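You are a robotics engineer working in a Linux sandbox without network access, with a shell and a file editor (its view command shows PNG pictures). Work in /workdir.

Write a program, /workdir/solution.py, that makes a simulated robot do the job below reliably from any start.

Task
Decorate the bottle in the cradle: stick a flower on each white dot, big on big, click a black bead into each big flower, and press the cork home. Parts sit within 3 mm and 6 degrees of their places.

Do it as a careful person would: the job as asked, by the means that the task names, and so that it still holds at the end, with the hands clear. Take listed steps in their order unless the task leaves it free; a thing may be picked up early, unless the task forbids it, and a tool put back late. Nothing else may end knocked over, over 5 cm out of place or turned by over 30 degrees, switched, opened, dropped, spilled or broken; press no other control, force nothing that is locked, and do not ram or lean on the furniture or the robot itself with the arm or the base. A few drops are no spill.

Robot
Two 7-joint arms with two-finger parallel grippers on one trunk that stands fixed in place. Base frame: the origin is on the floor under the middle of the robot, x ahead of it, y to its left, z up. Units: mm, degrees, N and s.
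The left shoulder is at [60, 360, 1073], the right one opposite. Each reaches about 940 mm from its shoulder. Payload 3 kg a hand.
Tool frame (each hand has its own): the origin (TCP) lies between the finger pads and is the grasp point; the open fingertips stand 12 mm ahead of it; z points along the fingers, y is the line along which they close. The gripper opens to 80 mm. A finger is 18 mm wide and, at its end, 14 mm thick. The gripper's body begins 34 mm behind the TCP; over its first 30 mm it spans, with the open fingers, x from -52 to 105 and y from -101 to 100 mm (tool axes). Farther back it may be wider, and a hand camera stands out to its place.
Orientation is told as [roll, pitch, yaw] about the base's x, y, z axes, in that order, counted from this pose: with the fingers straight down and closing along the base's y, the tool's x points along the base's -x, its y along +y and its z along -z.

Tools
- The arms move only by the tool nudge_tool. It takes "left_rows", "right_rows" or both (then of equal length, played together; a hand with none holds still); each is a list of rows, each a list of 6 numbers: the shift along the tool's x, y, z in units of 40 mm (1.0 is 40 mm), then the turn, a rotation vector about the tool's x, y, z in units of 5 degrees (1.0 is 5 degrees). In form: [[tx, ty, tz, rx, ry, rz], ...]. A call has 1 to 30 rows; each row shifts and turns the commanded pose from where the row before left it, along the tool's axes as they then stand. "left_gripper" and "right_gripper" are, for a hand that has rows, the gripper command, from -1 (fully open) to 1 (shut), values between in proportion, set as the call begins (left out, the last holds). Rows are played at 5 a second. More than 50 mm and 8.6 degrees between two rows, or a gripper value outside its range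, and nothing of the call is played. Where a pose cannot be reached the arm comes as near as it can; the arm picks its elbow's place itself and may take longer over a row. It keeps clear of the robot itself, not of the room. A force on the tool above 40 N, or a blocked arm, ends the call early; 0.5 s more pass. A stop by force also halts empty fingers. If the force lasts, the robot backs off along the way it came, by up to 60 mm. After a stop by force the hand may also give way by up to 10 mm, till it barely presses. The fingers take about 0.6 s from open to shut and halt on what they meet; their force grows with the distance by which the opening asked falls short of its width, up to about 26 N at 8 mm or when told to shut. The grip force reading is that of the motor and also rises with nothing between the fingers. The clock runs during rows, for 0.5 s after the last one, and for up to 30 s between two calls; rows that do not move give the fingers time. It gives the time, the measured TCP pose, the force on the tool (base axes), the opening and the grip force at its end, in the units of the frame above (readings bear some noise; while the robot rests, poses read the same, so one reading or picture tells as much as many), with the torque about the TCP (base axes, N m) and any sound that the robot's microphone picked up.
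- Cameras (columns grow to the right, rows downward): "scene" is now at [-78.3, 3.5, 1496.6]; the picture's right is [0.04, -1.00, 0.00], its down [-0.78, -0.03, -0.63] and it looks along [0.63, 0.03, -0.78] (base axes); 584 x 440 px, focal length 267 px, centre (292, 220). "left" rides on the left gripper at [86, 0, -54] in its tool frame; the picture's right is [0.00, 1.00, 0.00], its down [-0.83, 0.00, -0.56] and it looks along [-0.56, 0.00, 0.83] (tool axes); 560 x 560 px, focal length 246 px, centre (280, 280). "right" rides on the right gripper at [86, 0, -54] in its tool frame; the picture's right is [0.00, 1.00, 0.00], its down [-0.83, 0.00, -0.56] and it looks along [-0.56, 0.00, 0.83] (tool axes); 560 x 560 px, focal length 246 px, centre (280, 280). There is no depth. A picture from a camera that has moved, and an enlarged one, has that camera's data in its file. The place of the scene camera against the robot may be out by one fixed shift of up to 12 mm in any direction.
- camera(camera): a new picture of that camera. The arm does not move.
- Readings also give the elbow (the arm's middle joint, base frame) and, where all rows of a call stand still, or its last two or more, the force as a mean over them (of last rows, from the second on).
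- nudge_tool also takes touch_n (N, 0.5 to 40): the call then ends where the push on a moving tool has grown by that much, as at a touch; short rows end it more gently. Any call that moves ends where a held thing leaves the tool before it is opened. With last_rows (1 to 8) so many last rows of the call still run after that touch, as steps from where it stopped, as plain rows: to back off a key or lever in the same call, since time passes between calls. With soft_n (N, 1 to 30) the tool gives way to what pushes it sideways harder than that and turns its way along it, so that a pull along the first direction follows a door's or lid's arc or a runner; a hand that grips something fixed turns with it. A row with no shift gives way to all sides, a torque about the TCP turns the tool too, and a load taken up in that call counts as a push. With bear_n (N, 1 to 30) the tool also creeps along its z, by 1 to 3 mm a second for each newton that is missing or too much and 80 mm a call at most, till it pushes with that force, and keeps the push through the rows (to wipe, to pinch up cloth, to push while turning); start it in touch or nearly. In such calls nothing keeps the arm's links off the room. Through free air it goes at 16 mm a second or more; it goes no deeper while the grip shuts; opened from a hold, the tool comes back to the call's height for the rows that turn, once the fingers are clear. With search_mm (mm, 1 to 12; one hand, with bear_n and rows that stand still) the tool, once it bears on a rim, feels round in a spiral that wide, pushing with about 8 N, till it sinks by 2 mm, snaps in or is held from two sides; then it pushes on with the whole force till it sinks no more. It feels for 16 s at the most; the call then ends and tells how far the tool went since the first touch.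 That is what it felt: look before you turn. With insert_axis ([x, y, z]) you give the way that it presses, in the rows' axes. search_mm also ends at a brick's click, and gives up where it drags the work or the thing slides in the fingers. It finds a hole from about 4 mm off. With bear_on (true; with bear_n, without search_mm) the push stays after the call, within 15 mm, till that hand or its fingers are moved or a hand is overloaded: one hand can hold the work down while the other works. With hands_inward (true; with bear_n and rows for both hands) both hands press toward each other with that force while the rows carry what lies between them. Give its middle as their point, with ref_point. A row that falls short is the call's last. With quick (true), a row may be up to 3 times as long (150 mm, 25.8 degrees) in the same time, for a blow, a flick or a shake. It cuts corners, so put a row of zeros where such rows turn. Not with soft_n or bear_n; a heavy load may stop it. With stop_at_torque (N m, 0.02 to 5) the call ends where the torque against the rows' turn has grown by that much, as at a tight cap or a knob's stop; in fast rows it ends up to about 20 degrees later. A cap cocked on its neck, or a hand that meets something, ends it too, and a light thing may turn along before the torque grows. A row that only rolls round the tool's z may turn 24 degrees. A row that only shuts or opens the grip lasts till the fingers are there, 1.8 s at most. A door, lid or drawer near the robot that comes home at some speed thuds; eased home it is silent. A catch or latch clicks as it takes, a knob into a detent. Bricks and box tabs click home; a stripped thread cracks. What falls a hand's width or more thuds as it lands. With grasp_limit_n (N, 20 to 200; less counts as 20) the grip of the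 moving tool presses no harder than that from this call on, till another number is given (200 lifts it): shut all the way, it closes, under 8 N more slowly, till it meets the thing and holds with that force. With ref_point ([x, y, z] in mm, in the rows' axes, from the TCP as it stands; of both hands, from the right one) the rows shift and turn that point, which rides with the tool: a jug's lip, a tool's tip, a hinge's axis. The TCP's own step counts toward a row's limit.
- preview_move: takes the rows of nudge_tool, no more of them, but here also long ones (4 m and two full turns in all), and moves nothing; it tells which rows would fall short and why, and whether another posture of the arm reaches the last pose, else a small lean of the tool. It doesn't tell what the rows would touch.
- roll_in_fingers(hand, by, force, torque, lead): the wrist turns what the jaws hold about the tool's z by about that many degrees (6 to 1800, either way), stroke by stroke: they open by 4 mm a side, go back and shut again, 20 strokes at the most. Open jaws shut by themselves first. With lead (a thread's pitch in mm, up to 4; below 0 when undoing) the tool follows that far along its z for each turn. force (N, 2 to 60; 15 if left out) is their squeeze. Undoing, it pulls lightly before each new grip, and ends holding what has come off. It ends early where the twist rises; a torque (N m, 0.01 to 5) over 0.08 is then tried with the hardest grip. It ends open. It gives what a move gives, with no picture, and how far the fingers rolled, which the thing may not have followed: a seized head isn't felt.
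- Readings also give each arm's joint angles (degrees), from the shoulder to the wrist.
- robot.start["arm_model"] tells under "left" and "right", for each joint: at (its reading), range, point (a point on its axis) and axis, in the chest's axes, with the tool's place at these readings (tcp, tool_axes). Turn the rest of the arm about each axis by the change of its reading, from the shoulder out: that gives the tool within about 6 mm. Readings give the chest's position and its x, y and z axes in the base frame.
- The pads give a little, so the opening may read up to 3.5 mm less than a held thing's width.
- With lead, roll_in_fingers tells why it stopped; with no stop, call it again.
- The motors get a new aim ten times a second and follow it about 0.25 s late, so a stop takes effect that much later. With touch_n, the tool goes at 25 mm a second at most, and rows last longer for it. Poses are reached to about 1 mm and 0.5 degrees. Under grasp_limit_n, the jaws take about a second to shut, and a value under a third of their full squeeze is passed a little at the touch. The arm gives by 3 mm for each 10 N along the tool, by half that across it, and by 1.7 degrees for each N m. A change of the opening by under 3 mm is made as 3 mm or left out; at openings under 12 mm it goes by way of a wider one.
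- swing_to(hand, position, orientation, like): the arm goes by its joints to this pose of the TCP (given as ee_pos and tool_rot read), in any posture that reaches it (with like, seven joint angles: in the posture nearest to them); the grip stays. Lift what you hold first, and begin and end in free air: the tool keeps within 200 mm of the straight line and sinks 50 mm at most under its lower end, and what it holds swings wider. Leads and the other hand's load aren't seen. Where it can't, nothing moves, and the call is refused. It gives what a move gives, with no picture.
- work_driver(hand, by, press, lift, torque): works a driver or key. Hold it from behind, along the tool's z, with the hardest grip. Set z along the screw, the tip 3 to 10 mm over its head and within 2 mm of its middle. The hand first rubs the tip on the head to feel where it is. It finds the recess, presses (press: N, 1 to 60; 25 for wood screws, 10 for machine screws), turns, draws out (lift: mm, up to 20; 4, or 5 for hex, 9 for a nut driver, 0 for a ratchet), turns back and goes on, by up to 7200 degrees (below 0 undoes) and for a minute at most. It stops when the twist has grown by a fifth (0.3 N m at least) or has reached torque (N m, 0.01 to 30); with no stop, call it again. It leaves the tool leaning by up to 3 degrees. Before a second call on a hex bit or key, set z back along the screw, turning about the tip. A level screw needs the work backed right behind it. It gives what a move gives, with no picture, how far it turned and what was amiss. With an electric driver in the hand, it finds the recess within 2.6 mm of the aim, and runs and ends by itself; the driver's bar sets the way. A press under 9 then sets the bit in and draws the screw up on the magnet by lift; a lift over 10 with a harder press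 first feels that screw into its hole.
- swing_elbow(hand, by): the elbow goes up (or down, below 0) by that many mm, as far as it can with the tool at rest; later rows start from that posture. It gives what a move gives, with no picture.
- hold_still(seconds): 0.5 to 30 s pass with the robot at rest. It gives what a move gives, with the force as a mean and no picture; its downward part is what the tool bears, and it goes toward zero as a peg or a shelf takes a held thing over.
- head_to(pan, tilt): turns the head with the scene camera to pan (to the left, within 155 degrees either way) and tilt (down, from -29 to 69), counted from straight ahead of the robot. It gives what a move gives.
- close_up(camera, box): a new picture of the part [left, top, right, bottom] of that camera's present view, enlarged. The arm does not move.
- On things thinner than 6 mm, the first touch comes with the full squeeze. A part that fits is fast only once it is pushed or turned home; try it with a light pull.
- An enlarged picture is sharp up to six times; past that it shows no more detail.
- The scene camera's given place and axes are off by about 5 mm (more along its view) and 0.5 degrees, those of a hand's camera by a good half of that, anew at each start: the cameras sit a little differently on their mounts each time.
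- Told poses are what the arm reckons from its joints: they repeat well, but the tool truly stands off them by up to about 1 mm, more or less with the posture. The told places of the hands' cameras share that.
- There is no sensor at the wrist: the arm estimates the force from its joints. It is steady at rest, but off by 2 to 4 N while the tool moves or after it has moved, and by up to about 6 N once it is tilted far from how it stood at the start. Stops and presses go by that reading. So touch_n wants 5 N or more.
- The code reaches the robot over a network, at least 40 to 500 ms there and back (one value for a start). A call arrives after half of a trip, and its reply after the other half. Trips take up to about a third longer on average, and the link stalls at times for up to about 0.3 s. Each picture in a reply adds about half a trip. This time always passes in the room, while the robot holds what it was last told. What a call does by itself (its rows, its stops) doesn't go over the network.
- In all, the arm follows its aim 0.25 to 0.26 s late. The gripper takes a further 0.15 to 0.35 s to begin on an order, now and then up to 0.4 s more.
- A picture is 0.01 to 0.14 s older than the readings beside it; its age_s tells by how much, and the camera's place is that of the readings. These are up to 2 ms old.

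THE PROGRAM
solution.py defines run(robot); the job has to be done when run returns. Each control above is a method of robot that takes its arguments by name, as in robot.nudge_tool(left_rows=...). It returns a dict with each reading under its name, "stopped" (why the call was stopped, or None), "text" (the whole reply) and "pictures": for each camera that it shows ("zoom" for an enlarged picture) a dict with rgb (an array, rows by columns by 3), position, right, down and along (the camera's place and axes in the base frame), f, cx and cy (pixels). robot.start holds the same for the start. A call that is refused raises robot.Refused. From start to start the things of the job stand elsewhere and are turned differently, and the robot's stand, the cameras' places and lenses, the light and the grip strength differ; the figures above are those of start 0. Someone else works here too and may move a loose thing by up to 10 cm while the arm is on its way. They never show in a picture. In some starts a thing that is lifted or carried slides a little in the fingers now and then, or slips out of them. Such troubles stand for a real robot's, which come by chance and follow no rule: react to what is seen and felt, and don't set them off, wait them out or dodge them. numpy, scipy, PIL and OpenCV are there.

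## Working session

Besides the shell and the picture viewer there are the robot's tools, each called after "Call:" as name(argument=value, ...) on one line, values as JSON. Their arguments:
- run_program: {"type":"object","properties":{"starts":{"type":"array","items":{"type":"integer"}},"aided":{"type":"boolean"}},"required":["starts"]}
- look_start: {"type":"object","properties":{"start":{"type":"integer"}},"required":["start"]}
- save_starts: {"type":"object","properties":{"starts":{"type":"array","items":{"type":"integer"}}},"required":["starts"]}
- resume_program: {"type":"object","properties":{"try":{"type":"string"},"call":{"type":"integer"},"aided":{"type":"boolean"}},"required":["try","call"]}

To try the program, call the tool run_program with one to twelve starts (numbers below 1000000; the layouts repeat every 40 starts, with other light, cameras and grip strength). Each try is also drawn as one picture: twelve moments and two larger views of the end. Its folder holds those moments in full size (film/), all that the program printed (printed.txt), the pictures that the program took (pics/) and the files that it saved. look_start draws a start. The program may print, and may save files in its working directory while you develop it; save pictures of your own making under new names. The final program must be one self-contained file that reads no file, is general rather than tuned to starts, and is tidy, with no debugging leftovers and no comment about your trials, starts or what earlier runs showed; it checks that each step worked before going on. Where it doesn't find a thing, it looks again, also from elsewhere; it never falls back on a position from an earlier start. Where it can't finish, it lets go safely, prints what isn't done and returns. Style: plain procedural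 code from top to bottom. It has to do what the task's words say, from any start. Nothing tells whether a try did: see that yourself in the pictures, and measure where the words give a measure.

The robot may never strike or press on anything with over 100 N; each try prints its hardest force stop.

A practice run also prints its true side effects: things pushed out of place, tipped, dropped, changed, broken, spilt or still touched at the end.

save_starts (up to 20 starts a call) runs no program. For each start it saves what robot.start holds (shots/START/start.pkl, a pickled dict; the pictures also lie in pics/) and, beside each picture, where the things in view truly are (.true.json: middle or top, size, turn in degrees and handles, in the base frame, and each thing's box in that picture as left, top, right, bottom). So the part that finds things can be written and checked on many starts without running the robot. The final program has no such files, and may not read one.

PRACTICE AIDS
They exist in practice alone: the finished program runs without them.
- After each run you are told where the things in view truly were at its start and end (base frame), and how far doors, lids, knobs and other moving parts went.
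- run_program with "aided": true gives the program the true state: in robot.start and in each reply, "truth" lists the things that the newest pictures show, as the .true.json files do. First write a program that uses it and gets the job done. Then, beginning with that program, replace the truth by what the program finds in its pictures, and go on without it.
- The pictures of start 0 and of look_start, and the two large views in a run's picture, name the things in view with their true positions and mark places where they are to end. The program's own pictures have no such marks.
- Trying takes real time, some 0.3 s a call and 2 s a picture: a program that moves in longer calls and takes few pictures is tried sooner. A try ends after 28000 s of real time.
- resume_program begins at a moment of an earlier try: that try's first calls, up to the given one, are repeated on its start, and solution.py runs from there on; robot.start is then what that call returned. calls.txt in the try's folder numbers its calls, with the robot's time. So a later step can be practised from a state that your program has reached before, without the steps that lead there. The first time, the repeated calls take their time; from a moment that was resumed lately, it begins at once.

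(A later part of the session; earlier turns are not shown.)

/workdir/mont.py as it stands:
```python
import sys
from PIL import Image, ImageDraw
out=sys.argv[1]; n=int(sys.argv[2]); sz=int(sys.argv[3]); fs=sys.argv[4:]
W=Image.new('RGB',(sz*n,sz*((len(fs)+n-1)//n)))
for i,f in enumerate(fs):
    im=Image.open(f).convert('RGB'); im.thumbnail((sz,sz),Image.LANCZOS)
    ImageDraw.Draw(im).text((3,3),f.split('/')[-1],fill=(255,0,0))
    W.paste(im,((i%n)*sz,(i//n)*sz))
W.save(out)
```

```bash
cd /workdir; for d in runs/034_*; do echo $d; cat $d/out.txt; done
```

```text
runs/034_start0
big v-22 try1 l STUCK pitch 0 way [-1. -0.] push 5.3 f 2.2 moved 0.2 slip 0.22 (true -0.71) from [ 0.5 -0. ] slid 1.3 paint 0.96
big v23 try1 r STUCK pitch 0 way [-1. -0.] push 3.2 f 3.3 moved -0.2 slip 0.01 (true -0.39) from [-0.3 -1.5] slid 2.7 paint 0.94
big v-6 try1 r STUCK pitch 0 way [-1. -0.] push 5.3 f 0.1 moved -0.4 slip -0.15 (true -0.85) from [-0.   0.5] slid 4.3 paint 0.93
small v28 try1 l STUCK pitch 0 way [-1.  0.] push 4.6 f 2.8 moved 0.2 slip 0.06 (true -0.49) from [ 1.2 -0.3] slid 5.7 paint 0.95
small v-24 try1 r STUCK pitch 0 way [-1. -0.] push 5.3 f 0.8 moved -0.3 slip -0.16 (true 0.24) from [1.1 0.7] slid 7.4 paint 0.93
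small v10 try1 r STUCK pitch 0 way [-1.  0.] push 6.0 f 2.5 moved 0.1 slip 0.15 (true 0.70) from [-0.2  0.7] slid 9.1 paint 0.94
HOME 1111111111 tries [1, 1, 1, 1, 1, 1, 1, 1, 1, 1] real 1057
FINAL bi 0.7 z26 t0, bi 0.6 z26 t0, bi 1.4 z26 t0, sm 2.0 z26 t0, sm 0.7 z26 t0, sm 1.6 z26 t0, be 0.7 z34 t0, be 1.4 z34 t0, be 0.6 z34 t0, cork [-103.9    1.1    0. ] t90 y180
runs/034_start24
big v-20 try1 l STUCK pitch 0 way [-1. -0.] push 6.0 f 3.4 moved -0.1 slip -0.04 (true -0.37) from [-0.2 -0.2] slid 1.3 paint 0.96
! fill: the left arm was stopped: stopped in row 9 (left hand): the held thing left the tool; the 
! put_aside: the big flower is not between the fingers
big v24 try2 l STUCK pitch 0 way [-1.  0.] push 5.3 f 3.8 moved -0.2 slip 0.21 (true 0.57) from [-0.2  0. ] slid 3.4 paint 0.94
big v-7 try1 l STUCK pitch 0 way [-1.  0.] push 6.7 f 3.8 moved -0.2 slip 0.01 (true -1.00) from [-2.3  0.7] slid 5.9 paint 0.94
small v28 try1 l STUCK pitch 0 way [-1.  0.] push 4.6 f 0.8 moved -0.3 slip 0.13 (true 0.54) from [-0.6  0.2] slid 7.8 paint 0.93
small v-25 try1 l STUCK pitch 0 way [-1. -0.] push 4.6 f 2.8 moved -0.1 slip 0.06 (true -0.48) from [1.  0.1] slid 9.3 paint 0.94
small v7 try1 r STUCK pitch -15 way [-1. -0.] push 3.2 f 0.3 moved -0.4 slip -0.20 (true -0.90) from [ 0.3 -0.6] slid 11.1 paint 0.89
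shifted big [-0.5 -1. ]
big v-20 try2 l loose pitch -15 way [-1.   0.3] push 4.6 f 1.9 moved 1.7 slip 1.84 (true 1.24) from [-1.6 -1.9] slid 11.2 paint 0.92
big v-19 try3 l STUCK pitch -15 way [-1.   0.3] push 5.3 f 2.1 moved -0.2 slip 0.06 (true 1.03) from [-3.2 -1.4] slid 12.9 paint 0.91
! fill: no loose cork was found
! fill: no loose cork was found
! fill: no loose cork was found
! fill: no loose cork was found
! fill: no loose cork was found
! fill: no loose cork was found
! fill: no loose cork was found
! fill: no loose cork was found
HOME 1111111110 tries [3, 2, 1, 1, 1, 1, 1, 1, 1, 8] real 2169
FINAL bi 1.6 z26 t0, bi 2.6 z26 t0, bi 2.4 z26 t0, sm 1.2 z26 t0, sm 1.3 z26 t0, sm 1.3 z26 t0, be 1.6 z34 t0, be 2.6 z34 t0, be 2.4 z34 t0, cork [-1316.   -320.3  -775. ] t90 y257
runs/034_start3
big v-21 try1 r loose pitch 0 way [-1. -0.] push 4.6 f 0.3 moved 2.1 slip 1.97 (true 1.41) from [-1.5  0.2] slid -0.1 paint 0.97
off big [-2.9 -0.3]
big v-20 try2 l STUCK pitch 0 way [-1. -0.] push 6.0 f 3.9 moved -0.3 slip 0.08 (true -0.40) from [ 0.1 -0.6] slid 1.6 paint 0.97
big v23 try1 r loose pitch 0 way [-1.  0.] push 5.3 f 0.6 moved 1.4 slip 1.55 (true 1.41) from [-1.  -1.2] slid 1.9 paint 0.93
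off big [-2.3 -2.1]
big v24 try2 l STUCK pitch 0 way [-1. -0.] push 6.0 f 1.3 moved 0.0 slip 0.10 (true 0.00) from [-0.7 -0.2] slid 3.2 paint 0.93
big v-9 try1 r STUCK pitch 0 way [-1.  0.] push 3.9 f 0.4 moved 0.1 slip -0.05 (true -0.06) from [0.4 1.7] slid 4.5 paint 0.94
! fill: the small flower does not sit well in the fingers
small v26 try2 r STUCK pitch 0 way [-1.  0.] push 4.6 f 1.7 moved 0.1 slip 0.18 (true 0.27) from [-0.2 -0.8] slid 5.8 paint 0.95
small v-29 try1 r STUCK pitch 0 way [-1. -0.] push 4.6 f 1.4 moved -0.1 slip 0.25 (true 0.25) from [0.4 1.4] slid 7.3 paint 0.94
small v6 try1 r STUCK pitch 0 way [-1.  0.] push 3.9 f 1.6 moved 0.3 slip 0.08 (true 0.73) from [ 0.9 -0.4] slid 8.7 paint 0.95
shifted big [-3.   0.2]
big v-20 try3 l STUCK pitch -15 way [-1.   0.3] push 6.0 f 2.7 moved -0.3 slip 0.09 (true -0.91) from [-3.7 -1.6] slid 1.5 paint 0.89
HOME 1111111111 tries [3, 2, 1, 2, 1, 1, 1, 1, 1, 1] real 1247
FINAL bi 0.9 z26 t0, bi 2.8 z26 t0, bi 1.8 z26 t0, sm 1.8 z26 t0, sm 2.2 z26 t0, sm 1.0 z26 t0, be 1.8 z34 t0, be 0.9 z34 t0, be 2.8 z34 t0, cork [-1.04e+02 -1.00e-01  0.00e+00] t90 y180
runs/034_start4
big v-22 try1 r STUCK pitch 0 way [-1. -0.] push 5.3 f 0.5 moved -0.1 slip 0.00 (true -0.04) from [-0.9  0.1] slid 1.7 paint 0.97
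big v22 try1 r STUCK pitch 0 way [-1. -0.] push 5.3 f 3.3 moved -0.3 slip -0.09 (true -0.08) from [-0.2 -0.1] slid 4.0 paint 0.93
big v-9 try1 r STUCK pitch 0 way [-1.  0.] push 3.9 f 0.9 moved -0.1 slip 0.03 (true 0.58) from [0.4 1.7] slid 5.6 paint 0.95
small v26 try1 r STUCK pitch 0 way [-1.  0.] push 5.3 f 2.7 moved -0.2 slip 0.08 (true -0.47) from [0.2 0.4] slid 8.2 paint 0.94
small v-26 try1 r STUCK pitch 0 way [-1. -0.] push 3.9 f 2.8 moved -0.1 slip 0.06 (true 0.00) from [0.7 1.9] slid 10.0 paint 0.94
small v7 try1 l loose pitch 0 way [-1. -0.] push 5.3 f 2.3 moved 1.8 slip 2.26 (true 2.12) from [-0.4 -0.1] slid 10.1 paint 0.94
small v7 try2 l STUCK pitch 0 way [-1. -0.] push 5.3 f 1.2 moved 0.1 slip 0.21 (true -1.41) from [-2.5 -0.3] slid 12.3 paint 0.94
HOME 1111111111 tries [1, 1, 1, 1, 1, 2, 1, 1, 1, 1] real 1016
FINAL bi 0.6 z26 t0, bi 0.8 z26 t0, bi 1.4 z26 t0, sm 0.4 z26 t0, sm 1.1 z26 t0, sm 2.7 z26 t0, be 0.6 z34 t0, be 1.4 z34 t0, be 0.8 z34 t0, cork [-103.9   -0.7    0. ] t90 y0
```

```bash
cd /workdir; grep -v "^ *push\|^    x" runs/034_start24/log.txt | cut -c1-190 | sed -n 1,215p
```

```text
left misfit 0.598144419302968
left mount [ 0.32  1.75 -6.34 -0.05 -0.03 -0.02  0.14 -0.29 -0.13] res 0.09 n 23 True bench [700.  207.8 790.8] yaw -89.59 misfit 0.60
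right misfit 1.019104046400493
right mount [-1.32 -1.38  4.67 -0.08  0.15 -0.06  0.14  0.6   1.13] res 0.16 n 24 True bench [700.  209.4 790.3] yaw -89.62 misfit 1.02
   dot [-0.4  1.5  0. ] 10.6 1.0
   dot [-0.3  1.3 -0. ] 10.7 1.0
   dot [-0.3  1.5  0.4] 10.7 1.0
   dot [-0.3  1.  -0.4] 6.1 1.0
   dot [-0.6  1.  -0.3] 6.1 1.0
   dot [-0.3  1.4  0.4] 6.2 1.0
loose [('bead', [-179.0, 13.0]), ('cork', [-221.0, 9.0]), ('small', [72.0, -113.0]), ('bead', [-13.0, -136.0]), ('bead', [-22.0, -157.0]), ('big', [300.0, 57.0]), ('big', [168.0, -119.0]), (
SEAT big [-14. -22.  22.] try 0 t 59
  fit p19 big [ 166 -118  -16] tilt 2 m 0.83 err [ 0.2 -0.3  0.3] tt 3
  plan left [583  40 782   0   0 -11] op 33 cost 1.9 c [-0.   0.8  8.5]
  hover p20 big [ 166 -118  -16] tilt 1 m 0.83 err [ 0.4 -0.2  0.4] tt 3
   at grip [ 0.4 -0.   0.4 -0.1  0.2 -0.2]
  held p21 big [-9 -1 48] tilt 1 m 0.87 err [ 0.4  0.  -0.1] tt 2 c [ 0.5 -0.   9.1] d [ 0.2 -0.   0.2] dang 0.8
   dot [0.6 0.2 0. ] 10.8 1.0
  contact p23 big [-14 -20  26] tilt 0 m 0.79 err [ 1.5 -0.5 -0.7] tt 1 off [ 0.   0.1  0.3  0.1 -0.  -0. ] miss [ 0.9 -0.  -0. ]
  released p24 big [-14 -21  26] tilt 1 m 0.89 err [ 1.3 -0.6  0.3] tt 0 miss [ 0.7 -0.2 -0. ]
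   press pose [6.819e+02 2.212e+02 8.347e+02 0.000e+00 4.800e+00 4.000e-01]
# big v-20 try1 l STUCK pitch 0 way [-1. -0.] push 6.0 f 3.4 moved -0.1 slip -0.04 (true -0.37) from [-0.2 -0.2] slid 1.3 paint 0.96
  check p35 [-1.6  0.4  0. ] yaw -1.4 misfit 0.46 paint 0.99
   TRUE bottle [ 1.4 -0.5  0.2] tilt 90 yaw -1.0
   seat p35 big [-16 -21  26] tilt 1 m 0.78 err [-0.3  0.5  0.2] tt 0 off [0.2 0.3]
SEAT big [-1. 23. 22.] try 0 t 129
  fit p37 big [300  57 -17] tilt 1 m 0.81 err [-0.2  0.6  0.3] tt 0
  plan left [759 -90 784   0 -15 -30] op 33 cost 4.3 c [ 2.9 -0.8 10.2]
  hover p38 big [300  58 -17] tilt 0 m 0.88 err [ 0.8 -0.8  0.4] tt 0
   at grip [ 0.   0.2 -0.3 -0.2 -0.3  0. ]
   SOUND heard: thud thud
   STOP stopped in row 9 (left hand): the held thing left the tool; the commanded pose is now the measured one
the left arm was stopped: stopped in row 9 (left hand): the held thing left the tool; the commanded pose is now the measured one
# ! fill: the left arm was stopped: stopped in row 9 (left hand): the held thing left the tool; the 
the big flower is not between the fingers
# ! put_aside: the big flower is not between the fingers
  check p39 [-1.2  0.5  0. ] yaw -1.4 misfit 0.53 paint 1.00
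   TRUE bottle [ 1.  -0.6  0.2] tilt 90 yaw -1.0
   seat p39 big [-15 -21  26] tilt 1 m 0.83 err [-0.2  0.   0.2] tt 0 off [0.3 0.3]
SEAT big [-0. 23. 22.] try 1 t 171
  fit p42 big [363 -70 -26] tilt 2 m 0.86 err [-0.4  0.7  0.1] tt 0
  plan left [ 633 -155  773    0    0   -3] op 33 cost 3.5 c [-0.   0.8  8.8]
  hover p43 big [363 -69 -26] tilt 0 m 0.85 err [ 1.  -0.5  0.3] tt 0
   at grip [-0.6 -0.4 -0.1 -0.1 -0.3  0.3]
  held p44 big [-1 45 48] tilt 1 m 0.86 err [ 1.2 -0.3  0.2] tt 0 c [-0.7 -0.   8.5] d [-0.1 -0.  -0.2] dang 0.9
   dot [-0.  -0.4 -0. ] 10.2 1.0
  contact p46 big [ 1 24 26] tilt 1 m 0.78 err [ 1.6  0.2 -0.7] tt 1 off [ 0.2 -0.9  0.1  0.   0.3 -0. ] miss [ 0.7 -0.9 -0. ]
  contact p47 big [ 0 24 26] tilt 0 m 0.80 err [ 1.6  0.3 -0.7] tt 0 off [ 0.5  0.3  0.5  0.1 -0.  -0. ] miss [ 0.8  0.2 -0. ]
  released p48 big [ 0 23 26] tilt 1 m 0.82 err [ 1.1 -0.6  0.3] tt 0 miss [ 0.2  0.3 -0. ]
   press pose [ 7.201e+02  2.088e+02  8.347e+02  1.000e-01 -3.700e+00 -1.900e+00]
# big v24 try2 l STUCK pitch 0 way [-1.  0.] push 5.3 f 3.8 moved -0.2 slip 0.21 (true 0.57) from [-0.2  0. ] slid 3.4 paint 0.94
  check p58 [-3.4  1.   0. ] yaw 0.4 misfit 0.50 paint 0.99
   TRUE bottle [ 1.2 -0.   0.2] tilt 90 yaw 0.0
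   seat p58 big [-17 -21  26] tilt 1 m 0.83 err [-0.1 -0.4  0.1] tt 0 off [0.2 0.3]
   seat p58 big [-3 23 26] tilt 1 m 0.81 err [0.3 0.  0.2] tt 0 off [ 0.3 -0.5]
SEAT big [29. -7. 22.] try 0 t 259
  fit p60 small [133  -6 -17] tilt 1 m 0.90 err [ 0.4 -0.4  0.8] tt 0
  fit p62 small [  71 -113  -17] tilt 2 m 0.90 err [ 0.5 -0.1  1. ] tt 0
  fit p64 small [412   9 -26] tilt 1 m 0.89 err [-0.3  0.4  0.1] tt 0
  fit p66 big [170  50 -16] tilt 5 m 0.86 err [ 0.1 -0.1  0.9] tt 4
  plan left [751  37 783   0   0 -34] op 33 cost 2.5 c [-0.   0.8  9. ]
  hover p67 big [171  50 -17] tilt 1 m 0.78 err [ 0.7 -0.4 -0.1] tt 4
   at grip [-0.  -0.1  0.3  0.1  0.1  0.2]
  held p68 big [52 -7 49] tilt 5 m 0.86 err [ 0.5 -0.9  0. ] tt 4 c [-0.6 -0.2  8.5] d [-0.6 -0.2 -0.9] dang 4.6
   dot [-0.  -0.3  0.4] 10.6 1.0
  contact p70 big [30 -7 27] tilt 4 m 0.74 err [-0.2 -2.6 -0.7] tt 4 off [-0.2  0.2  0.9 -0.  -0.3 -0.2] miss [-0.3 -1.1  0. ]
  contact p71 big [29 -7 27] tilt 4 m 0.76 err [-0.3 -2.3 -0.7] tt 4 off [ 0.3  0.   0.9  0.1 -0.3  0.3] miss [0.7 0.2 0. ]
  released p72 big [28 -7 26] tilt 3 m 0.72 err [ 0.2 -0.8  0.3] tt 0 miss [ 0.2  1.7 -0. ]
   press pose [693.5 180.5 834.8   0.   -0.  -90. ]
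# big v-7 try1 l STUCK pitch 0 way [-1.  0.] push 6.7 f 3.8 moved -0.2 slip 0.01 (true -1.00) from [-2.3  0.7] slid 5.9 paint 0.94
  check p84 [-6.1  1.3  0. ] yaw 0.0 misfit 0.50 paint 0.99
   TRUE bottle [ 1.  -0.3  0.2] tilt 90 yaw 0.0
   seat p84 big [-20 -21  26] tilt 1 m 0.84 err [0.2 0.4 0.1] tt 0 off [0.3 0.3]
   seat p84 big [-6 24 26] tilt 1 m 0.83 err [0.6 0.6 0.2] tt 0 off [ 0.3 -0.5]
   seat p84 big [24 -7 26] tilt 2 m 0.84 err [0.5 0.5 0.2] tt 0 off [-1.9  0.4]
SEAT small [41. 28. 22.] try 0 t 373
  fit p86 small [133  -5 -17] tilt 1 m 0.89 err [ 0.5 -0.2  1. ] tt 0
  plan left [696  75 782   0   0 -95] op 23 cost 2.3 c [ 0.  -0.5  8.6]
  hover p87 small [133  -6 -17] tilt 0 m 0.58 err [ 0.4 -0.6  0.5] tt 0
   at grip [-0.3  0.6 -0.   0.1 -0.2 -0.4]
  held p88 small [60 39 49] tilt 0 m 0.86 err [ 0.4 -0.1 -0.5] tt 0 c [-0.8 -0.   8.3] d [-0.2 -0.  -0.3] dang 0.5
   dot [-0.7 -0.7 -0.4] 5.9 1.0
  contact p90 small [42 28 27] tilt 0 m 0.79 err [ 0.9 -1.3 -0.7] tt 1 off [ 0.5 -0.   0.2 -0.2  0.2 -0. ] miss [ 0.8 -0.3  0. ]
  released p91 small [42 27 26] tilt 0 m 0.81 err [ 0.6 -0.8  0.3] tt 0 miss [ 0.6  0.1 -0. ]
   press pose [ 7.232e+02  1.668e+02  8.347e+02 -1.000e-01 -7.900e+00  9.000e-01]
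# small v28 try1 l STUCK pitch 0 way [-1.  0.] push 4.6 f 0.8 moved -0.3 slip 0.13 (true 0.54) from [-0.6  0.2] slid 7.8 paint 0.93
  check p100 [-7.6  0.2  0. ] yaw 0.7 misfit 0.56 paint 0.99
   TRUE bottle [ 1.4 -0.2  0.2] tilt 90 yaw 1.0
   seat p100 big [-21 -22  26] tilt 1 m 0.82 err [-0.1 -0.3  0.1] tt 0 off [0.3 0.3]
   seat p100 big [-7 23 26] tilt 1 m 0.83 err [0.5 0.3 0.2] tt 0 off [ 0.3 -0.5]
   seat p100 big [23 -7 26] tilt 2 m 0.85 err [-0.2 -0.1  0.2] tt 0 off [-1.9  0.4]
   seat p100 small [39 27 26] tilt 0 m 0.67 err [ 0.5 -0.3  0.3] tt 0 off [-0.2 -0.5]
SEAT small [ 60. -25.  22.] try 0 t 451
  fit p102 small [  71 -113  -17] tilt 1 m 0.90 err [ 0.6 -0.2  0.7] tt 0
  plan left [588 135 782   0   0  -6] op 23 cost 2.0 c [-0.   0.5  8.7]
  hover p103 small [  71 -112  -17] tilt 0 m 0.90 err [ 1.1 -0.4  0.6] tt 0
   at grip [-0.2  0.7  0.7 -0.2  0.   0.2]
  held p104 small [49 -6 49] tilt 0 m 0.77 err [ 0.9  0.1 -0.5] tt 0 c [-0.3  0.   9.3] d [-0.1  0.  -0.1] dang 0.1
   dot [ 0.1 -0.2 -0.3] 6.3 1.0
  contact p106 small [ 61 -23  27] tilt 0 m 0.84 err [1.1 0.8 0.3] tt 0 off [ 1.1 -0.4  0.4 -0.3  0.1  0.3] miss [ 1.2 -0.5 -0. ]
  contact p107 small [ 60 -24  27] tilt 0 m 0.82 err [ 1.4  0.2 -0.7] tt 0 off [ 0.3  0.1  0.4 -0.3 -0.1 -0.2] miss [ 0.6 -0.1  0. ]
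  released p108 small [ 61 -25  26] tilt 0 m 0.88 err [ 1.  -0.3  0.3] tt 0 miss [-0.9 -0.6 -0. ]
   press pose [6.799e+02 1.470e+02 8.347e+02 1.000e-01 7.600e+00 2.200e+00]
# small v-25 try1 l STUCK pitch 0 way [-1. -0.] push 4.6 f 2.8 moved -0.1 slip 0.06 (true -0.48) from [1.  0.1] slid 9.3 paint 0.94
  check p117 [-9.   1.1  0. ] yaw 0.5 misfit 0.62 paint 0.99
   TRUE bottle [ 0.9 -0.   0.2] tilt 90 yaw 0.0
   seat p117 big [-23 -21  26] tilt 1 m 0.83 err [-0.2  0.2  0.1] tt 0 off [0.2 0.3]
   seat p117 big [-9 23 26] tilt 1 m 0.85 err [0.4 0.7 0.2] tt 0 off [ 0.3 -0.5]
   seat p117 big [21 -7 26] tilt 2 m 0.85 err [0.5 0.3 0.2] tt 0 off [-1.9  0.4]
   seat p117 small [38 28 26] tilt 0 m 0.66 err [ 0.2 -0.   0.3] tt 0 off [-0.2 -0.4]
   seat p117 small [ 60 -25  26] tilt 1 m 0.60 err [ 0.1 -0.3  0.3] tt 0 off [ 1.3 -0.6]
SEAT small [71.  9. 22.] try 0 t 557
  fit p119 small [412   9 -26] tilt 6 m 0.77 err [-0.2  0.2 -0. ] tt 0
  plan right [ 713 -204  775    0  -15  -32] op 23 cost 3.4 c [4.4 0.5 9.9]
  hover p120 small [412   9 -26] tilt 0 m 0.92 err [-0.   0.  -0.1] tt 0
   at grip [ 0.  -0.4  0.   0.1  0.4  0. ]
  held p121 small [60 30 48] tilt 0 m 0.83 err [-0.6  0.6 -0.3] tt 0 c [ 4.5 -0.1  9.8] d [-0.1 -0.1 -0.1] dang 0.6
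   dot [-1.1 -1.3  0.4] 6.1 1.0
  contact p123 small [72 10 27] tilt 0 m 0.76 err [ 0.9  0.6 -1.2] tt 0 off [ 0.7 -0.6  0.6 -0.1  0.1 -0.2] miss [2.  0.1 0. ]
  contact p124 small [72  8 27] tilt 0 m 0.80 err [ 0.6  1.2 -1.2] tt 0 off [ 0.1 -0.2  0.4  0.3  0.2  0. ] miss [-0.3 -0.3  0. ]
  released p125 small [72  7 27] tilt 0 m 0.88 err [-0.1  1.2 -0.2] tt 0 miss [-1.  -0.3  0. ]
   press pose [713.5 141.8 836.2   0.  -15.   36. ]
# small v7 try1 r STUCK pitch -15 way [-1. -0.] push 3.2 f 0.3 moved -0.4 slip -0.20 (true -0.90) from [ 0.3 -0.6] slid 11.1 paint 0.89
  check p132 [-10.1  -0.1   0. ] yaw -0.2 misfit 0.73 paint 1.00
   TRUE bottle [1.4 0.1 0.7] tilt 90 yaw 0.0
   seat p132 big [-24 -22  26] tilt 1 m 0.82 err [-1.3  1.2 -0.5] tt 0 off [0.1 0.1]
   seat p132 big [-10  22  26] tilt 1 m 0.91 err [-0.9  1.1 -0.4] tt 0 off [ 0.2 -0.5]
   seat p132 big [20 -8 26] tilt 2 m 0.82 err [-0.2  0.9 -0.3] tt 0 off [-1.8  0.2]
   seat p132 small [37 26 26] tilt 0 m 0.70 err [-0.6  0.1 -0.3] tt 0 off [ 0.  -0.5]
   seat p132 small [ 59 -28  26] tilt 1 m 0.48 err [-1.1  0.4 -0.3] tt 0 off [ 1.4 -0.8]
   seat p132 small [71  6 27] tilt 0 m 0.59 err [-0.7  0.6 -0.2] tt 0 off [ 1.2 -1.5]
SEAT bead [-8. 23. 31.] try 0 t 660
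  fit p134 bead [ -11 -136  -15] tilt 90 m 0.91 err [-0.2 -0.6  0.3] tt 90
  stage left [ 564  218  781    0    0 -188] op 17 cost 1.5 c [0.  0.  6.6]
  hover p135 bead [ -12 -137  -16] tilt 90 m 0.80 err [-0.6 -0.  -0. ] tt 90
   at grip [-0.1 -0.5  0.1 -0.1 -0.3 -0.1]
  fit p137 bead [ 120 -101  -15] tilt 88 m 0.88 err [ 0.6 -0.4  0.7] tt 90
  plan left [593  90 783   0 -15 -20] op 17 cost 4.7 c [-4.9 -0.  10. ]
  hover p138 bead [ 120 -101  -16] tilt 90 m 0.74 err [ 1.1 -0.7 -0. ] tt 90
   at grip [ 0.3 -0.5  0.4  0.1 -0.2  0. ]
  held p139 bead [-45  41  58] tilt 0 m 0.74 err [ 0.6 -0.1 -0.1] tt 0 c [-4.6 -0.1  9.8] d [-0.3 -0.1 -0.5] dang 0.4
  hole p140 big [-10  23  26] tilt 1 m 0.77 err [-0.4 -0.4  0.1] tt 0 off [0.31 0.69 0.  ] r 2.84 seen 1.0
   in [ 0.1 -0.  -0.1 -0.7 -0.  -0.9] [726. 226. 834.  -0.  75.  66.] height 1.5
   TRUE bead [0.3 0.1 4.4] tilt 0 yaw 93.0
   press pose [722.1 217.5 845.5  -0.    0.   48.8]
   SOUND heard: snap snap
   pressed -0.4 True
  check p142 [-10.8   2.1   0. ] yaw -0.5 misfit 0.55 paint 0.99
   TRUE bottle [ 0.6 -0.1  0.2] tilt 90 yaw -1.0
   seat p142 big [-25 -20  26] tilt 1 m 0.80 err [0.1 0.4 0. ] tt 0 off [0.2 0.3]
   seat p142 big [-10  24  26] tilt 1 m 0.83 err [0.3 0.1 0.1] tt 0 off [ 0.3 -0.5]
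   seat p142 big [20 -6 26] tilt 2 m 0.85 err [0.1 0.2 0.2] tt 0 off [-1.9  0.4]
   seat p142 small [37 28 26] tilt 0 m 0.67 err [0.4 0.3 0.3] tt 0 off [-0.2 -0.4]
   seat p142 small [ 58 -25  26] tilt 1 m 0.65 err [ 0.  -0.1  0.2] tt 0 off [ 1.2 -0.5]
   seat p142 small [70  8 27] tilt 0 m 0.68 err [1.3 0.  0.3] tt 0 off [ 0.9 -1.3]
   seat p142 bead [-10  25  36] tilt 0 m 0.81 err [ 0.5  0.1 -0.5] tt 0 off [-1.1 -0.7]
SEAT bead [23. -6. 31.] try 0 t 802
  fit p144 bead [ -25 -157  -24] tilt 136 m 0.64 err [0.1 0.2 0.3] tt 135
  stage right [537 231 773   0  -5   2] op 21 cost 9.5 c [-5.8  0.6  7.1]
  hover p145 bead [ -23 -157  -24] tilt 136 m 0.68 err [-0.4  0.5  0. ] tt 135
   at grip [-0.3  0.  -0.2  0.   0.2 -0.1]
  fit p147 bead [277 -78 -15] tilt 89 m 0.87 err [ 0.2  0.2 -0.4] tt 90
  plan right [618 -72 784   0 -10  39] op 17 cost 3.8 c [-5.3 -0.   9.3]
  hover p148 bead [276 -78 -14] tilt 90 m 0.75 err [ 0.9  0.9 -0.1] tt 90
   at grip [-0.4 -0.4 -0.4 -0.1  0.1  0.2]
  held p149 bead [ 23 -48  58] tilt 0 m 0.58 err [-0.1  0.3 -2.1] tt 0 c [-5.8 -0.3  9.2] d [ 0.1 -0.3  0.1] dang 0.6
  hole p150 big [20 -7 26] tilt 3 m 0.80 err [-0.6  1.1 -0.3] tt 0 off [-0.87 -0.06  0.  ] r 2.84 seen 1.0
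   in [ 0.7 -0.   0.5  2.3  0.1  2.6] [684. 189. 833.   0.  81. 180.] height 0.9
   TRUE bead [1.  0.4 4.8] tilt 1 yaw -121.0
   press pose [695.5 190.8 848.    0.   30.  216. ]
   SOUND heard: snap snap
   pressed -0.3 True
  check p152 [-9.8  1.4  0. ] yaw -0.8 misfit 0.92 paint 0.99
   TRUE bottle [1.2 0.6 0.7] tilt 90 yaw -1.0
   seat p152 big [-24 -21  26] tilt 1 m 0.84 err [-0.8  1.3 -0.5] tt 0 off [-0.  0.]
   seat p152 big [-9 24 26] tilt 1 m 0.91 err [-0.4  0.8 -0.4] tt 0 off [ 0.1 -0.5]
   seat p152 big [20 -7 26] tilt 2 m 0.81 err [-1.   0.8 -0.3] tt 0 off [-1.9  0.2]
   seat p152 small [38 27 26] tilt 0 m 0.65 err [-0.5  0.6 -0.3] tt 0 off [-0.  -0.4]
   seat p152 small [ 59 -27  26] tilt 1 m 0.49 err [-1.4  0.4 -0.3] tt 0 off [ 1.5 -0.8]
   seat p152 small [71  7 27] tilt 0 m 0.60 err [ 0.1  0.3 -0.2] tt 0 off [ 1.2 -1.4]
   seat p152 bead [-9 24 36] tilt 0 m 0.87 err [-0.4  0.7 -1. ] tt 0 off [-1.2 -0.8]
   seat p152 bead [21 -7 36] tilt 0 m 0.76 err [-1.2  0.6 -0.9] tt 0 off [-3.2 -0.2]
SEAT bead [-22. -20.  31.] try 0 t 927
  fit p154 bead [-176   14  -15] tilt 93 m 0.84 err [ 0.3 -0.4  0.8] tt 90
  plan left [ 720  386  783    0  -10 -164] op 17 cost 4.2 c [-5.4  0.   8.9]
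  hover p155 bead [-176   14  -16] tilt 90 m 0.81 err [-0.  -0.2  0.1] tt 90
   SOUND heard: thud thud
   at grip [-0.   0.2  0.3  0.4 -0.2 -0.3]
  held p156 bead [ -9 -60  57] tilt 0 m 0.72 err [-0.4 -0.2  0. ] tt 0 c [-5.6 -0.4  8.9] d [-0.2 -0.4 -0.3] dang 0.6
  hole p157 big [-25 -19  26] tilt 1 m 0.82 err [ 0.7  0.3 -0. ] tt 0 off [-0.79 -0.25  0.  ] r 2.83 seen 1.0
   in [ 0.1 -0.1  1.6 -0.4 -0.2 -0.3] [ 673.  229.  833.    0.   80. -162.] height 2.3
   TRUE bead [0.1 0.1 4.5] tilt 1 yaw -134.0
   press pose [ 679.2  231.7  845.4    0.    -0.  -163. ]
   SOUND heard: snap snap
   pressed -0.6 True
  check p159 [-10.5   2.3   0. ] yaw -0.5 misfit 0.54 paint 1.00
   TRUE bottle [ 0.4 -0.2  0.2] tilt 90 yaw -1.0
   seat p159 big [-25 -21  26] tilt 1 m 0.76 err [-0.7 -0.4 -0. ] tt 0 off [-0.3 -0.7]
# shifted big [-0.5 -1. ]
   seat p159 big [-10  24  26] tilt 1 m 0.87 err [ 0.4 -0.2  0.1] tt 0 off [ 0.3 -0.6]
   seat p159 big [20 -6 26] tilt 2 m 0.80 err [ 0.1 -0.2  0.2] tt 0 off [-1.8  0.3]
   seat p159 small [37 28 26] tilt 0 m 0.69 err [ 0.5 -0.1  0.2] tt 0 off [-0.  -0.5]
   seat p159 small [ 58 -26  26] tilt 1 m 0.49 err [-0.1 -0.5  0.2] tt 0 off [ 1.4 -0.7]
   seat p159 small [70  8 27] tilt 0 m 0.57 err [ 1.3 -0.4  0.3] tt 0 off [ 1.1 -1.5]
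   seat p159 bead [-10  24  36] tilt 0 m 0.86 err [ 0.4 -0.2 -0.5] tt 0 off [-1.  -0.9]
   seat p159 bead [20 -6 36] tilt 0 m 0.74 err [-0.1 -0.3 -0.4] tt 0 off [-3.2 -0.2]
   seat p159 bead [-25 -21  36] tilt 0 m 0.72 err [-0.9 -0.3 -0.6] tt 0 off [-1.9 -1.3]
SEAT big [-25. -20.  22.] try 1 t 1021
   press pose [ 6.799e+02  2.327e+02  8.454e+02 -4.000e-01 -3.400e+00 -1.742e+02]
# big v-20 try2 l loose pitch -15 way [-1.   0.3] push 4.6 f 1.9 moved 1.7 slip 1.84 (true 1.24) from [-1.6 -1.9] slid 11.2 paint 0.92
  check p168 [-10.9   2.7   0. ] yaw -0.7 misfit 0.56 paint 0.99
   TRUE bottle [ 0.8 -0.6  0.2] tilt 90 yaw -1.0
   seat p168 big [-27 -19  26] tilt 1 m 0.73 err [-0.2  0.4  0. ] tt 0 off [-1.6  0.4]
   seat p168 big [-10  25  26] tilt 1 m 0.87 err [-0.2  0.1  0.1] tt 0 off [ 0.3 -0.6]
   seat p168 big [20 -6 26] tilt 2 m 0.84 err [0.4 0.2 0.2] tt 0 off [-1.8  0.3]
```

```bash
cd /workdir; grep -A22 "hole p157" runs/034_start24/log.txt | cut -c1-150; echo; grep -v "^    x\| seat p.* small\|TRUE bottle\|  fit \|hover\|at grip" runs/034_start3/log.txt | cut -c1-150 | awk '/SEAT bead/{f=1} f' | head -130
```

```text
  hole p157 big [-25 -19  26] tilt 1 m 0.82 err [ 0.7  0.3 -0. ] tt 0 off [-0.79 -0.25  0.  ] r 2.83 seen 1.0
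   in [ 0.1 -0.1  1.6 -0.4 -0.2 -0.3] [ 673.  229.  833.    0.   80. -162.] height 2.3
   TRUE bead [0.1 0.1 4.5] tilt 1 yaw -134.0
   press pose [ 679.2  231.7  845.4    0.    -0.  -163. ]
     push 0.0 [679.2 231.2 846.5] [0.1 0.7 0.6] False
     push 0.2 [679.2 231.1 846.3] [0.2 1.1 5.4] False
     push 0.4 [679.6 231.1 846.1] [-1.8  2.3 11. ] False
   SOUND heard: snap snap
     push 1.4 [679.3 231.3 845.1] [-3.7  2.9 15.2] True
   pressed -0.6 True
  check p159 [-10.5   2.3   0. ] yaw -0.5 misfit 0.54 paint 1.00
   TRUE bottle [ 0.4 -0.2  0.2] tilt 90 yaw -1.0
   seat p159 big [-25 -21  26] tilt 1 m 0.76 err [-0.7 -0.4 -0. ] tt 0 off [-0.3 -0.7]
# shifted big [-0.5 -1. ]
   seat p159 big [-10  24  26] tilt 1 m 0.87 err [ 0.4 -0.2  0.1] tt 0 off [ 0.3 -0.6]
   seat p159 big [20 -6 26] tilt 2 m 0.80 err [ 0.1 -0.2  0.2] tt 0 off [-1.8  0.3]
   seat p159 small [37 28 26] tilt 0 m 0.69 err [ 0.5 -0.1  0.2] tt 0 off [-0.  -0.5]
   seat p159 small [ 58 -26  26] tilt 1 m 0.49 err [-0.1 -0.5  0.2] tt 0 off [ 1.4 -0.7]
   seat p159 small [70  8 27] tilt 0 m 0.57 err [ 1.3 -0.4  0.3] tt 0 off [ 1.1 -1.5]
   seat p159 bead [-10  24  36] tilt 0 m 0.86 err [ 0.4 -0.2 -0.5] tt 0 off [-1.  -0.9]
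   seat p159 bead [20 -6 36] tilt 0 m 0.74 err [-0.1 -0.3 -0.4] tt 0 off [-3.2 -0.2]
   seat p159 bead [-25 -21  36] tilt 0 m 0.72 err [-0.9 -0.3 -0.6] tt 0 off [-1.9 -1.3]
SEAT big [-25. -20.  22.] try 1 t 1021

SEAT bead [-8. 23. 31.] try 0 t 812
  plan left [ 608  122  783    0  -15 -118] op 17 cost 3.6 c [-4.8 -0.  10.2]
  held p165 bead [-41  45  59] tilt 3 m 0.78 err [ 0.1 -0.2  0.3] tt 4 c [-3.8  0.2 10.2] d [0.1 0.2 0.1] dang 3.2
  hole p166 big [-8 22 26] tilt 1 m 0.79 err [-0.3 -1.5 -0.2] tt 0 off [-0.12  0.84  0.  ] r 2.84 seen 1.0
   in [-0.4 -0.3  1.2 -1.7  0.4 -1.7] [674.   1. 833.  -0.  78. 102.] height 3.5
   TRUE bead [0.5 0.  4.7] tilt 1 yaw 110.0
   press pose [675.4  -7.7 845.2  -0.   -0.   40.5]
     push 0.0 [676.1  -8.5 846.1] [ 2.5 -1.1  0.1] False
     push 0.1 [676.2  -8.7 846. ] [ 1.  -0.9  3.2] False
   SOUND heard: snap snap
     push 1.3 [676.4  -8.5 844.8] [-1.1  2.4  6.9] True
   pressed -0.5 True
  check p168 [-8.2  0.4  0. ] yaw -0.9 misfit 0.65 paint 0.99
   seat p168 big [-22 -22  26] tilt 1 m 0.90 err [-0.1 -1.1 -1.3] tt 0 off [ 0.7 -0.5]
   seat p168 big [-8 22 26] tilt 1 m 0.79 err [-0.3  0.  -0.2] tt 0 off [-0.4 -0.8]
   seat p168 big [25 -7 26] tilt 0 m 0.84 err [ 0.3 -0.1 -0.1] tt 0 off [0.8 1. ]
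   seat p168 bead [-8 23 36] tilt 0 m 0.76 err [-0.2  0.2 -0.8] tt 0 off [-0.9  0.1]
SEAT bead [24. -9. 31.] try 0 t 901
  plan left [ 480   80  783    0  -10 -191] op 17 cost 3.2 c [-5.4 -0.   9.2]
  held p172 bead [ 17 -51  57] tilt 1 m 0.62 err [-0.1 -0.  -1.7] tt 0 c [-6.1 -0.2  8.9] d [-0.5 -0.2 -0.8] dang 0.4
  hole p173 big [24 -7 26] tilt 0 m 0.66 err [ 0.3  0.6 -0.2] tt 0 off [-0.77 -0.55  0.  ] r 2.83 seen 1.0
   in [ 0.3 -0.   0.7 -1.7 -0.2 -2. ] [ 671.  -57.  833.    0.   80. -144.] height 0.9
   TRUE bead [0.4 0.3 4.7] tilt 0 yaw -107.0
   press pose [ 678.3  -52.1  845.3    0.     0.  -145.2]
   SOUND heard: snap snap
     push 0.0 [678.7 -52.6 845.7] [-0.3  0.5 -0.1] True
     push 0.7 [679.  -52.9 845. ] [-2.   1.3  3.6] True
     push 0.7 [678.9 -52.8 845. ] [-1.2  0.2  8.2] True
     push 0.8 [679.1 -53.  844.9] [-3.1  1.6 13.2] True
     push 0.9 [679.3 -53.1 844.8] [-5.1  3.1 18.3] True
     push 1.0 [679.3 -53.2 844.7] [-5.1  3.8 22.8] True
     push 1.0 [679.4 -53.3 844.7] [-6.1  4.8 26.1] True
     push 1.0 [679.4 -53.3 844.7] [-4.9  3.2 28.2] True
   pressed -0.4 True
  check p175 [-8.1  0.8  0. ] yaw -0.9 misfit 0.57 paint 0.99
   seat p175 big [-22 -22  26] tilt 1 m 0.83 err [ 0.2  0.  -1.3] tt 0 off [ 0.7 -0.7]
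   seat p175 big [-8 23 26] tilt 1 m 0.91 err [-0.1  0.2 -0.2] tt 0 off [-0.4 -1. ]
   seat p175 big [25 -7 26] tilt 0 m 0.77 err [-0.4  0.1 -0.1] tt 0 off [0.8 0.9]
   seat p175 bead [-8 23 36] tilt 0 m 0.86 err [-0.1  0.2 -0.8] tt 0 off [-1.  -0.3]
   seat p175 bead [25 -7 36] tilt 0 m 0.75 err [-0.4 -0.2 -0.7] tt 0 off [0.6 1.8]
SEAT bead [-22. -22.  31.] try 0 t 988
  plan right [458 132 783   0 -10 100] op 17 cost 3.4 c [-5.4 -0.   9.1]
  held p179 bead [-59 -44  57] tilt 2 m 0.60 err [ 0.3  0.3 -1.4] tt 0 c [-6.5 -0.1  7.6] d [-1.1 -0.1 -1.6] dang 1.9
  hole p180 big [-21 -22  26] tilt 1 m 0.81 err [ 1.2  0.4 -1.3] tt 0 off [-0.81  0.3   0.  ] r 2.84 seen 1.0
   in [ 0.3  0.1  0.9 -2.6  0.  -2.5] [629. -28. 833.   0.  82. 168.] height 0.9
   TRUE bead [-0.5 -0.   4.8] tilt 2 yaw -143.0
   press pose [635.6 -29.1 845.1   0.    0.  159.9]
     push 0.0 [635.9 -28.6 846.3] [1.3 0.  1.3] False
     push 0.2 [636.1 -28.5 846.1] [ 0.  -1.2  6.1] False
     push 0.5 [636.7 -28.5 845.8] [-2.  -2.6 11.9] False
   SOUND heard: snap snap
     push 1.5 [636.6 -28.6 844.8] [-4.6 -3.7 16.6] True
   pressed -0.6 True
  check p182 [-7.9  0.8  0. ] yaw -1.0 misfit 0.53 paint 0.99
   seat p182 big [-21 -22  26] tilt 1 m 0.75 err [-0.3  0.2 -0.3] tt 0 off [ 1.  -1.1]
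   seat p182 big [-8 23 26] tilt 1 m 0.88 err [ 0.5  1.  -0.2] tt 0 off [-0.4 -0.9]
   seat p182 big [25 -7 26] tilt 0 m 0.84 err [ 0.3  0.9 -0.1] tt 0 off [0.8 0.9]
   seat p182 bead [-8 23 36] tilt 1 m 0.85 err [ 0.4  1.1 -0.8] tt 0 off [-1.  -0.2]
   seat p182 bead [25 -7 36] tilt 0 m 0.79 err [ 0.2  0.7 -0.7] tt 0 off [0.6 1.8]
   seat p182 bead [-21 -22  36] tilt 0 m 0.76 err [-0.6  0.2 -0.9] tt 0 off [ 0.8 -0.6]
SEAT cork [-110.    3.    0.] try 0 t 1068
  plan left [509 133 786   0   0 -44] op 37 cost 1.1 c [0. 0. 2.]
  held p186 cork [-152    2    6] tilt 90 m 0.80 err [-0.4 -0.2  0.5] tt 90 c [-0.2 -0.2  1.7] d [-0.1 -0.2 -0.1] dang 0.3
   brace [ 760. -123.  790.   -0.   15.  -45.]
  held p188 cork [-152    2    6] tilt 90 m 0.79 err [-1.   0.7  0.8] tt 90 c [-0.2 -0.3  1.7] d [ 0. -0.  0.] dang 0.0
   in 8.737004056034834 [-7.3  0.1  0.3] [-6.3  2.7  2.7]
   TRUE cork [ 0.4  0.2 -0.5] tilt 90 yaw -132.0
     push 0.0 [582.9  55.3 792.5] [-2.3  2.6  4.3] False
     push 3.2 [585.5  53.4 792.6] [-0.5  1.5  2.3] False
     push 5.9 [587.1  51.1 792.8] [-2.8  2.1  1.6] False
     push 7.4 [588.5  50.4 792.6] [-7.7  5.8  3.8] False
     push 9.1 [589.4  49.  792.5] [-8.9  7.6  2.2] False
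     push 11.5 [591.   47.2 792.6] [-11.4  10.1   2.8] False
   SOUND heard: snap snap
     push 13.9 [592.7  45.4 793.3] [-11.1  10.9   4.3] True
     push 0.0 [594.4  44.2 792.9] [-12.7  14.    6.7] True
     push -0.1 [594.3  44.2 793.1] [-4.   5.9  1.5] True
     push 0.0 [594.4  44.2 792.9] [-8.7 10.5  2.7] True
     push 0.0 [594.4  44.2 792.9] [-8.9 11.1  3.3] True
     push 0.1 [594.4  44.1 793.1] [-5.2  6.8  1.7] True
     push 0.1 [594.4  44.1 793.1] [-5.   6.8  1.6] True
     push 0.1 [594.5  44.2 793. ] [-7.5  7.8  1.9] True
   TRUE cork [16.   0.   0.5] tilt 90 yaw -134.0
  check p191 [6.2 1.  0. ] yaw -0.5 misfit 0.69 paint 0.99
   seat p191 big [-10 -21  26] tilt 1 m 0.81 err [-0.3 -0.8 -0.3] tt 0 off [-2.2 -0.3]
# shifted big [-3.   0.2]
   seat p191 big [ 6 23 26] tilt 1 m 0.93 err [ 0.1  0.3 -0.2] tt 0 off [-0.5 -1. ]
   seat p191 big [39 -6 26] tilt 0 m 0.84 err [ 0.1  0.2 -0.2] tt 0 off [0.8 0.8]
   seat p191 bead [ 6 23 36] tilt 1 m 0.86 err [ 0.1  0.4 -0.8] tt 0 off [-1.  -0.3]
   seat p191 bead [39 -7 36] tilt 1 m 0.70 err [ 0.1 -0.1 -0.7] tt 0 off [0.7 1.7]
   seat p191 bead [-10 -22  36] tilt 0 m 0.71 err [-0.6 -0.9 -0.9] tt 0 off [-2.5  0. ]
   seat p191 cork [-106    2    0] tilt 90 m 0.64 err [-0.6  0.1 -0.6] tt 90 off [-9.5  0. ]
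SEAT big [ -8. -21.  22.] try 2 t 1182
   press pose [ 6.445e+02 -3.690e+01  8.450e+02  3.000e-01 -6.300e+00 -1.381e+02]
     push 0.0 [644.5 -36.7 845.2] [-0.5 -0.6  0.6] False
     push 0.2 [644.7 -36.8 845. ] [-1.2  0.2  5.7] False
     push 0.3 [645.  -37.  844.9] [-2.7  1.   9.8] False
     push 0.2 [644.9 -37.3 845. ] [-0.9  0.8 11.3] False
# big v-20 try3 l STUCK pitch -15 way [-1.   0.3] push 6.0 f 2.7 moved -0.3 slip 0.09 (true -0.91) from [-3.7 -1.6] slid 1.5 paint 0.89
  check p202 [4.9 1.8 0. ] yaw -2.4 misfit 0.69 paint 0.99
   seat p202 big [-12 -20  26] tilt 1 m 0.82 err [ 0.3 -0.2 -0.2] tt 0 off [-2.3 -0.2]
   seat p202 big [ 5 24 26] tilt 1 m 0.92 err [ 0.3 -0.6 -0.2] tt 0 off [-0.5 -1. ]
   seat p202 big [37 -7 26] tilt 0 m 0.80 err [-0.2 -0.8 -0.2] tt 0 off [0.7 0.9]
   seat p202 bead [ 5 24 36] tilt 1 m 0.88 err [ 0.3 -0.6 -0.8] tt 0 off [-1.  -0.3]
   seat p202 bead [38 -7 36] tilt 1 m 0.81 err [-0.2 -1.1 -0.7] tt 0 off [0.6 1.8]
   seat p202 bead [-12 -20  36] tilt 1 m 0.75 err [-0.  -0.3 -0.9] tt 0 off [-2.6  0.2]
   seat p202 cork [-107    7    0] tilt 90 m 0.64 err [-0.3  0.1 -0.6] tt 90 off [-9.5  0. ]
Done: every part is in its place.
# HOME 1111111111 tries [3, 2, 1, 2, 1, 1, 1, 1, 1, 1] real 1247
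# FINAL bi 0.9 z26 t0, bi 2.8 z26 t0, bi 1.8 z26 t0, sm 1.8 z26 t0, sm 2.2 z26 t0, sm 1.0 z26 t0, be 1.8 z34 t0, be 0.9 z34 t0, be 2.8 z34 t0, cork [-
```

```bash
cd /workdir; cat pk.py; ls runs/034_start24/pics | sed -n 1,5p; ls runs/034_start24/pics | grep -E "^1(4[0-9]|5[0-9]).*png"; grep -n "thud" runs/034_start24/log.txt; grep -n -B12 -A3 "thud" runs/034_start24/calls.txt | cut -c1-220 | tail -40
```

```text
import sys,glob,subprocess
# pk.py run n1 n2 ... -> montage of the program's nth pictures
run=sys.argv[1]; fs=sorted(glob.glob(f'runs/{run}/pics/*.png'),key=lambda f:int(f.split('/')[-1].split('_')[0]))
fs=[f for f in fs if not f.split('/')[-1].startswith('000')]
ns=[int(a) for a in sys.argv[2:]]
subprocess.run(['python3','mont.py','/tmp/m.png',str(min(len(ns),4)),'380']+[fs[n-1] for n in ns])
000_left.json
000_left.png
000_right.json
000_right.png
000_scene.json
1401_zoom.png
1404_zoom.png
1407_zoom.png
140_zoom.png
1410_zoom.png
1418_zoom.png
1421_zoom.png
1424_zoom.png
1428_zoom.png
1433_zoom.png
1436_zoom.png
1439_zoom.png
1442_zoom.png
1445_zoom.png
1448_zoom.png
1452_zoom.png
1455_zoom.png
1458_zoom.png
1461_zoom.png
1464_zoom.png
1467_zoom.png
146_zoom.png
1470_zoom.png
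1473_zoom.png
1476_zoom.png
1481_zoom.png
1484_zoom.png
1487_zoom.png
1490_zoom.png
1493_zoom.png
1496_zoom.png
1499_zoom.png
1504_zoom.png
1507_zoom.png
1511_zoom.png
1517_zoom.png
1522_zoom.png
1525_zoom.png
1528_zoom.png
152_zoom.png
1531_zoom.png
1534_zoom.png
1537_zoom.png
1540_zoom.png
1543_zoom.png
1550_zoom.png
1553_zoom.png
1556_zoom.png
1559_zoom.png
155_zoom.png
1564_zoom.png
1567_zoom.png
1570_zoom.png
1573_zoom.png
1576_zoom.png
1579_zoom.png
1582_zoom.png
1585_zoom.png
1588_zoom.png
1591_zoom.png
1594_zoom.png
1598_zoom.png
37:   SOUND heard: thud thud
228:   SOUND heard: thud thud
```

```bash
cd /workdir; python3 pk.py 034_start24 142 152 153 154 155 156 158 159
```

```text
(no output)
```

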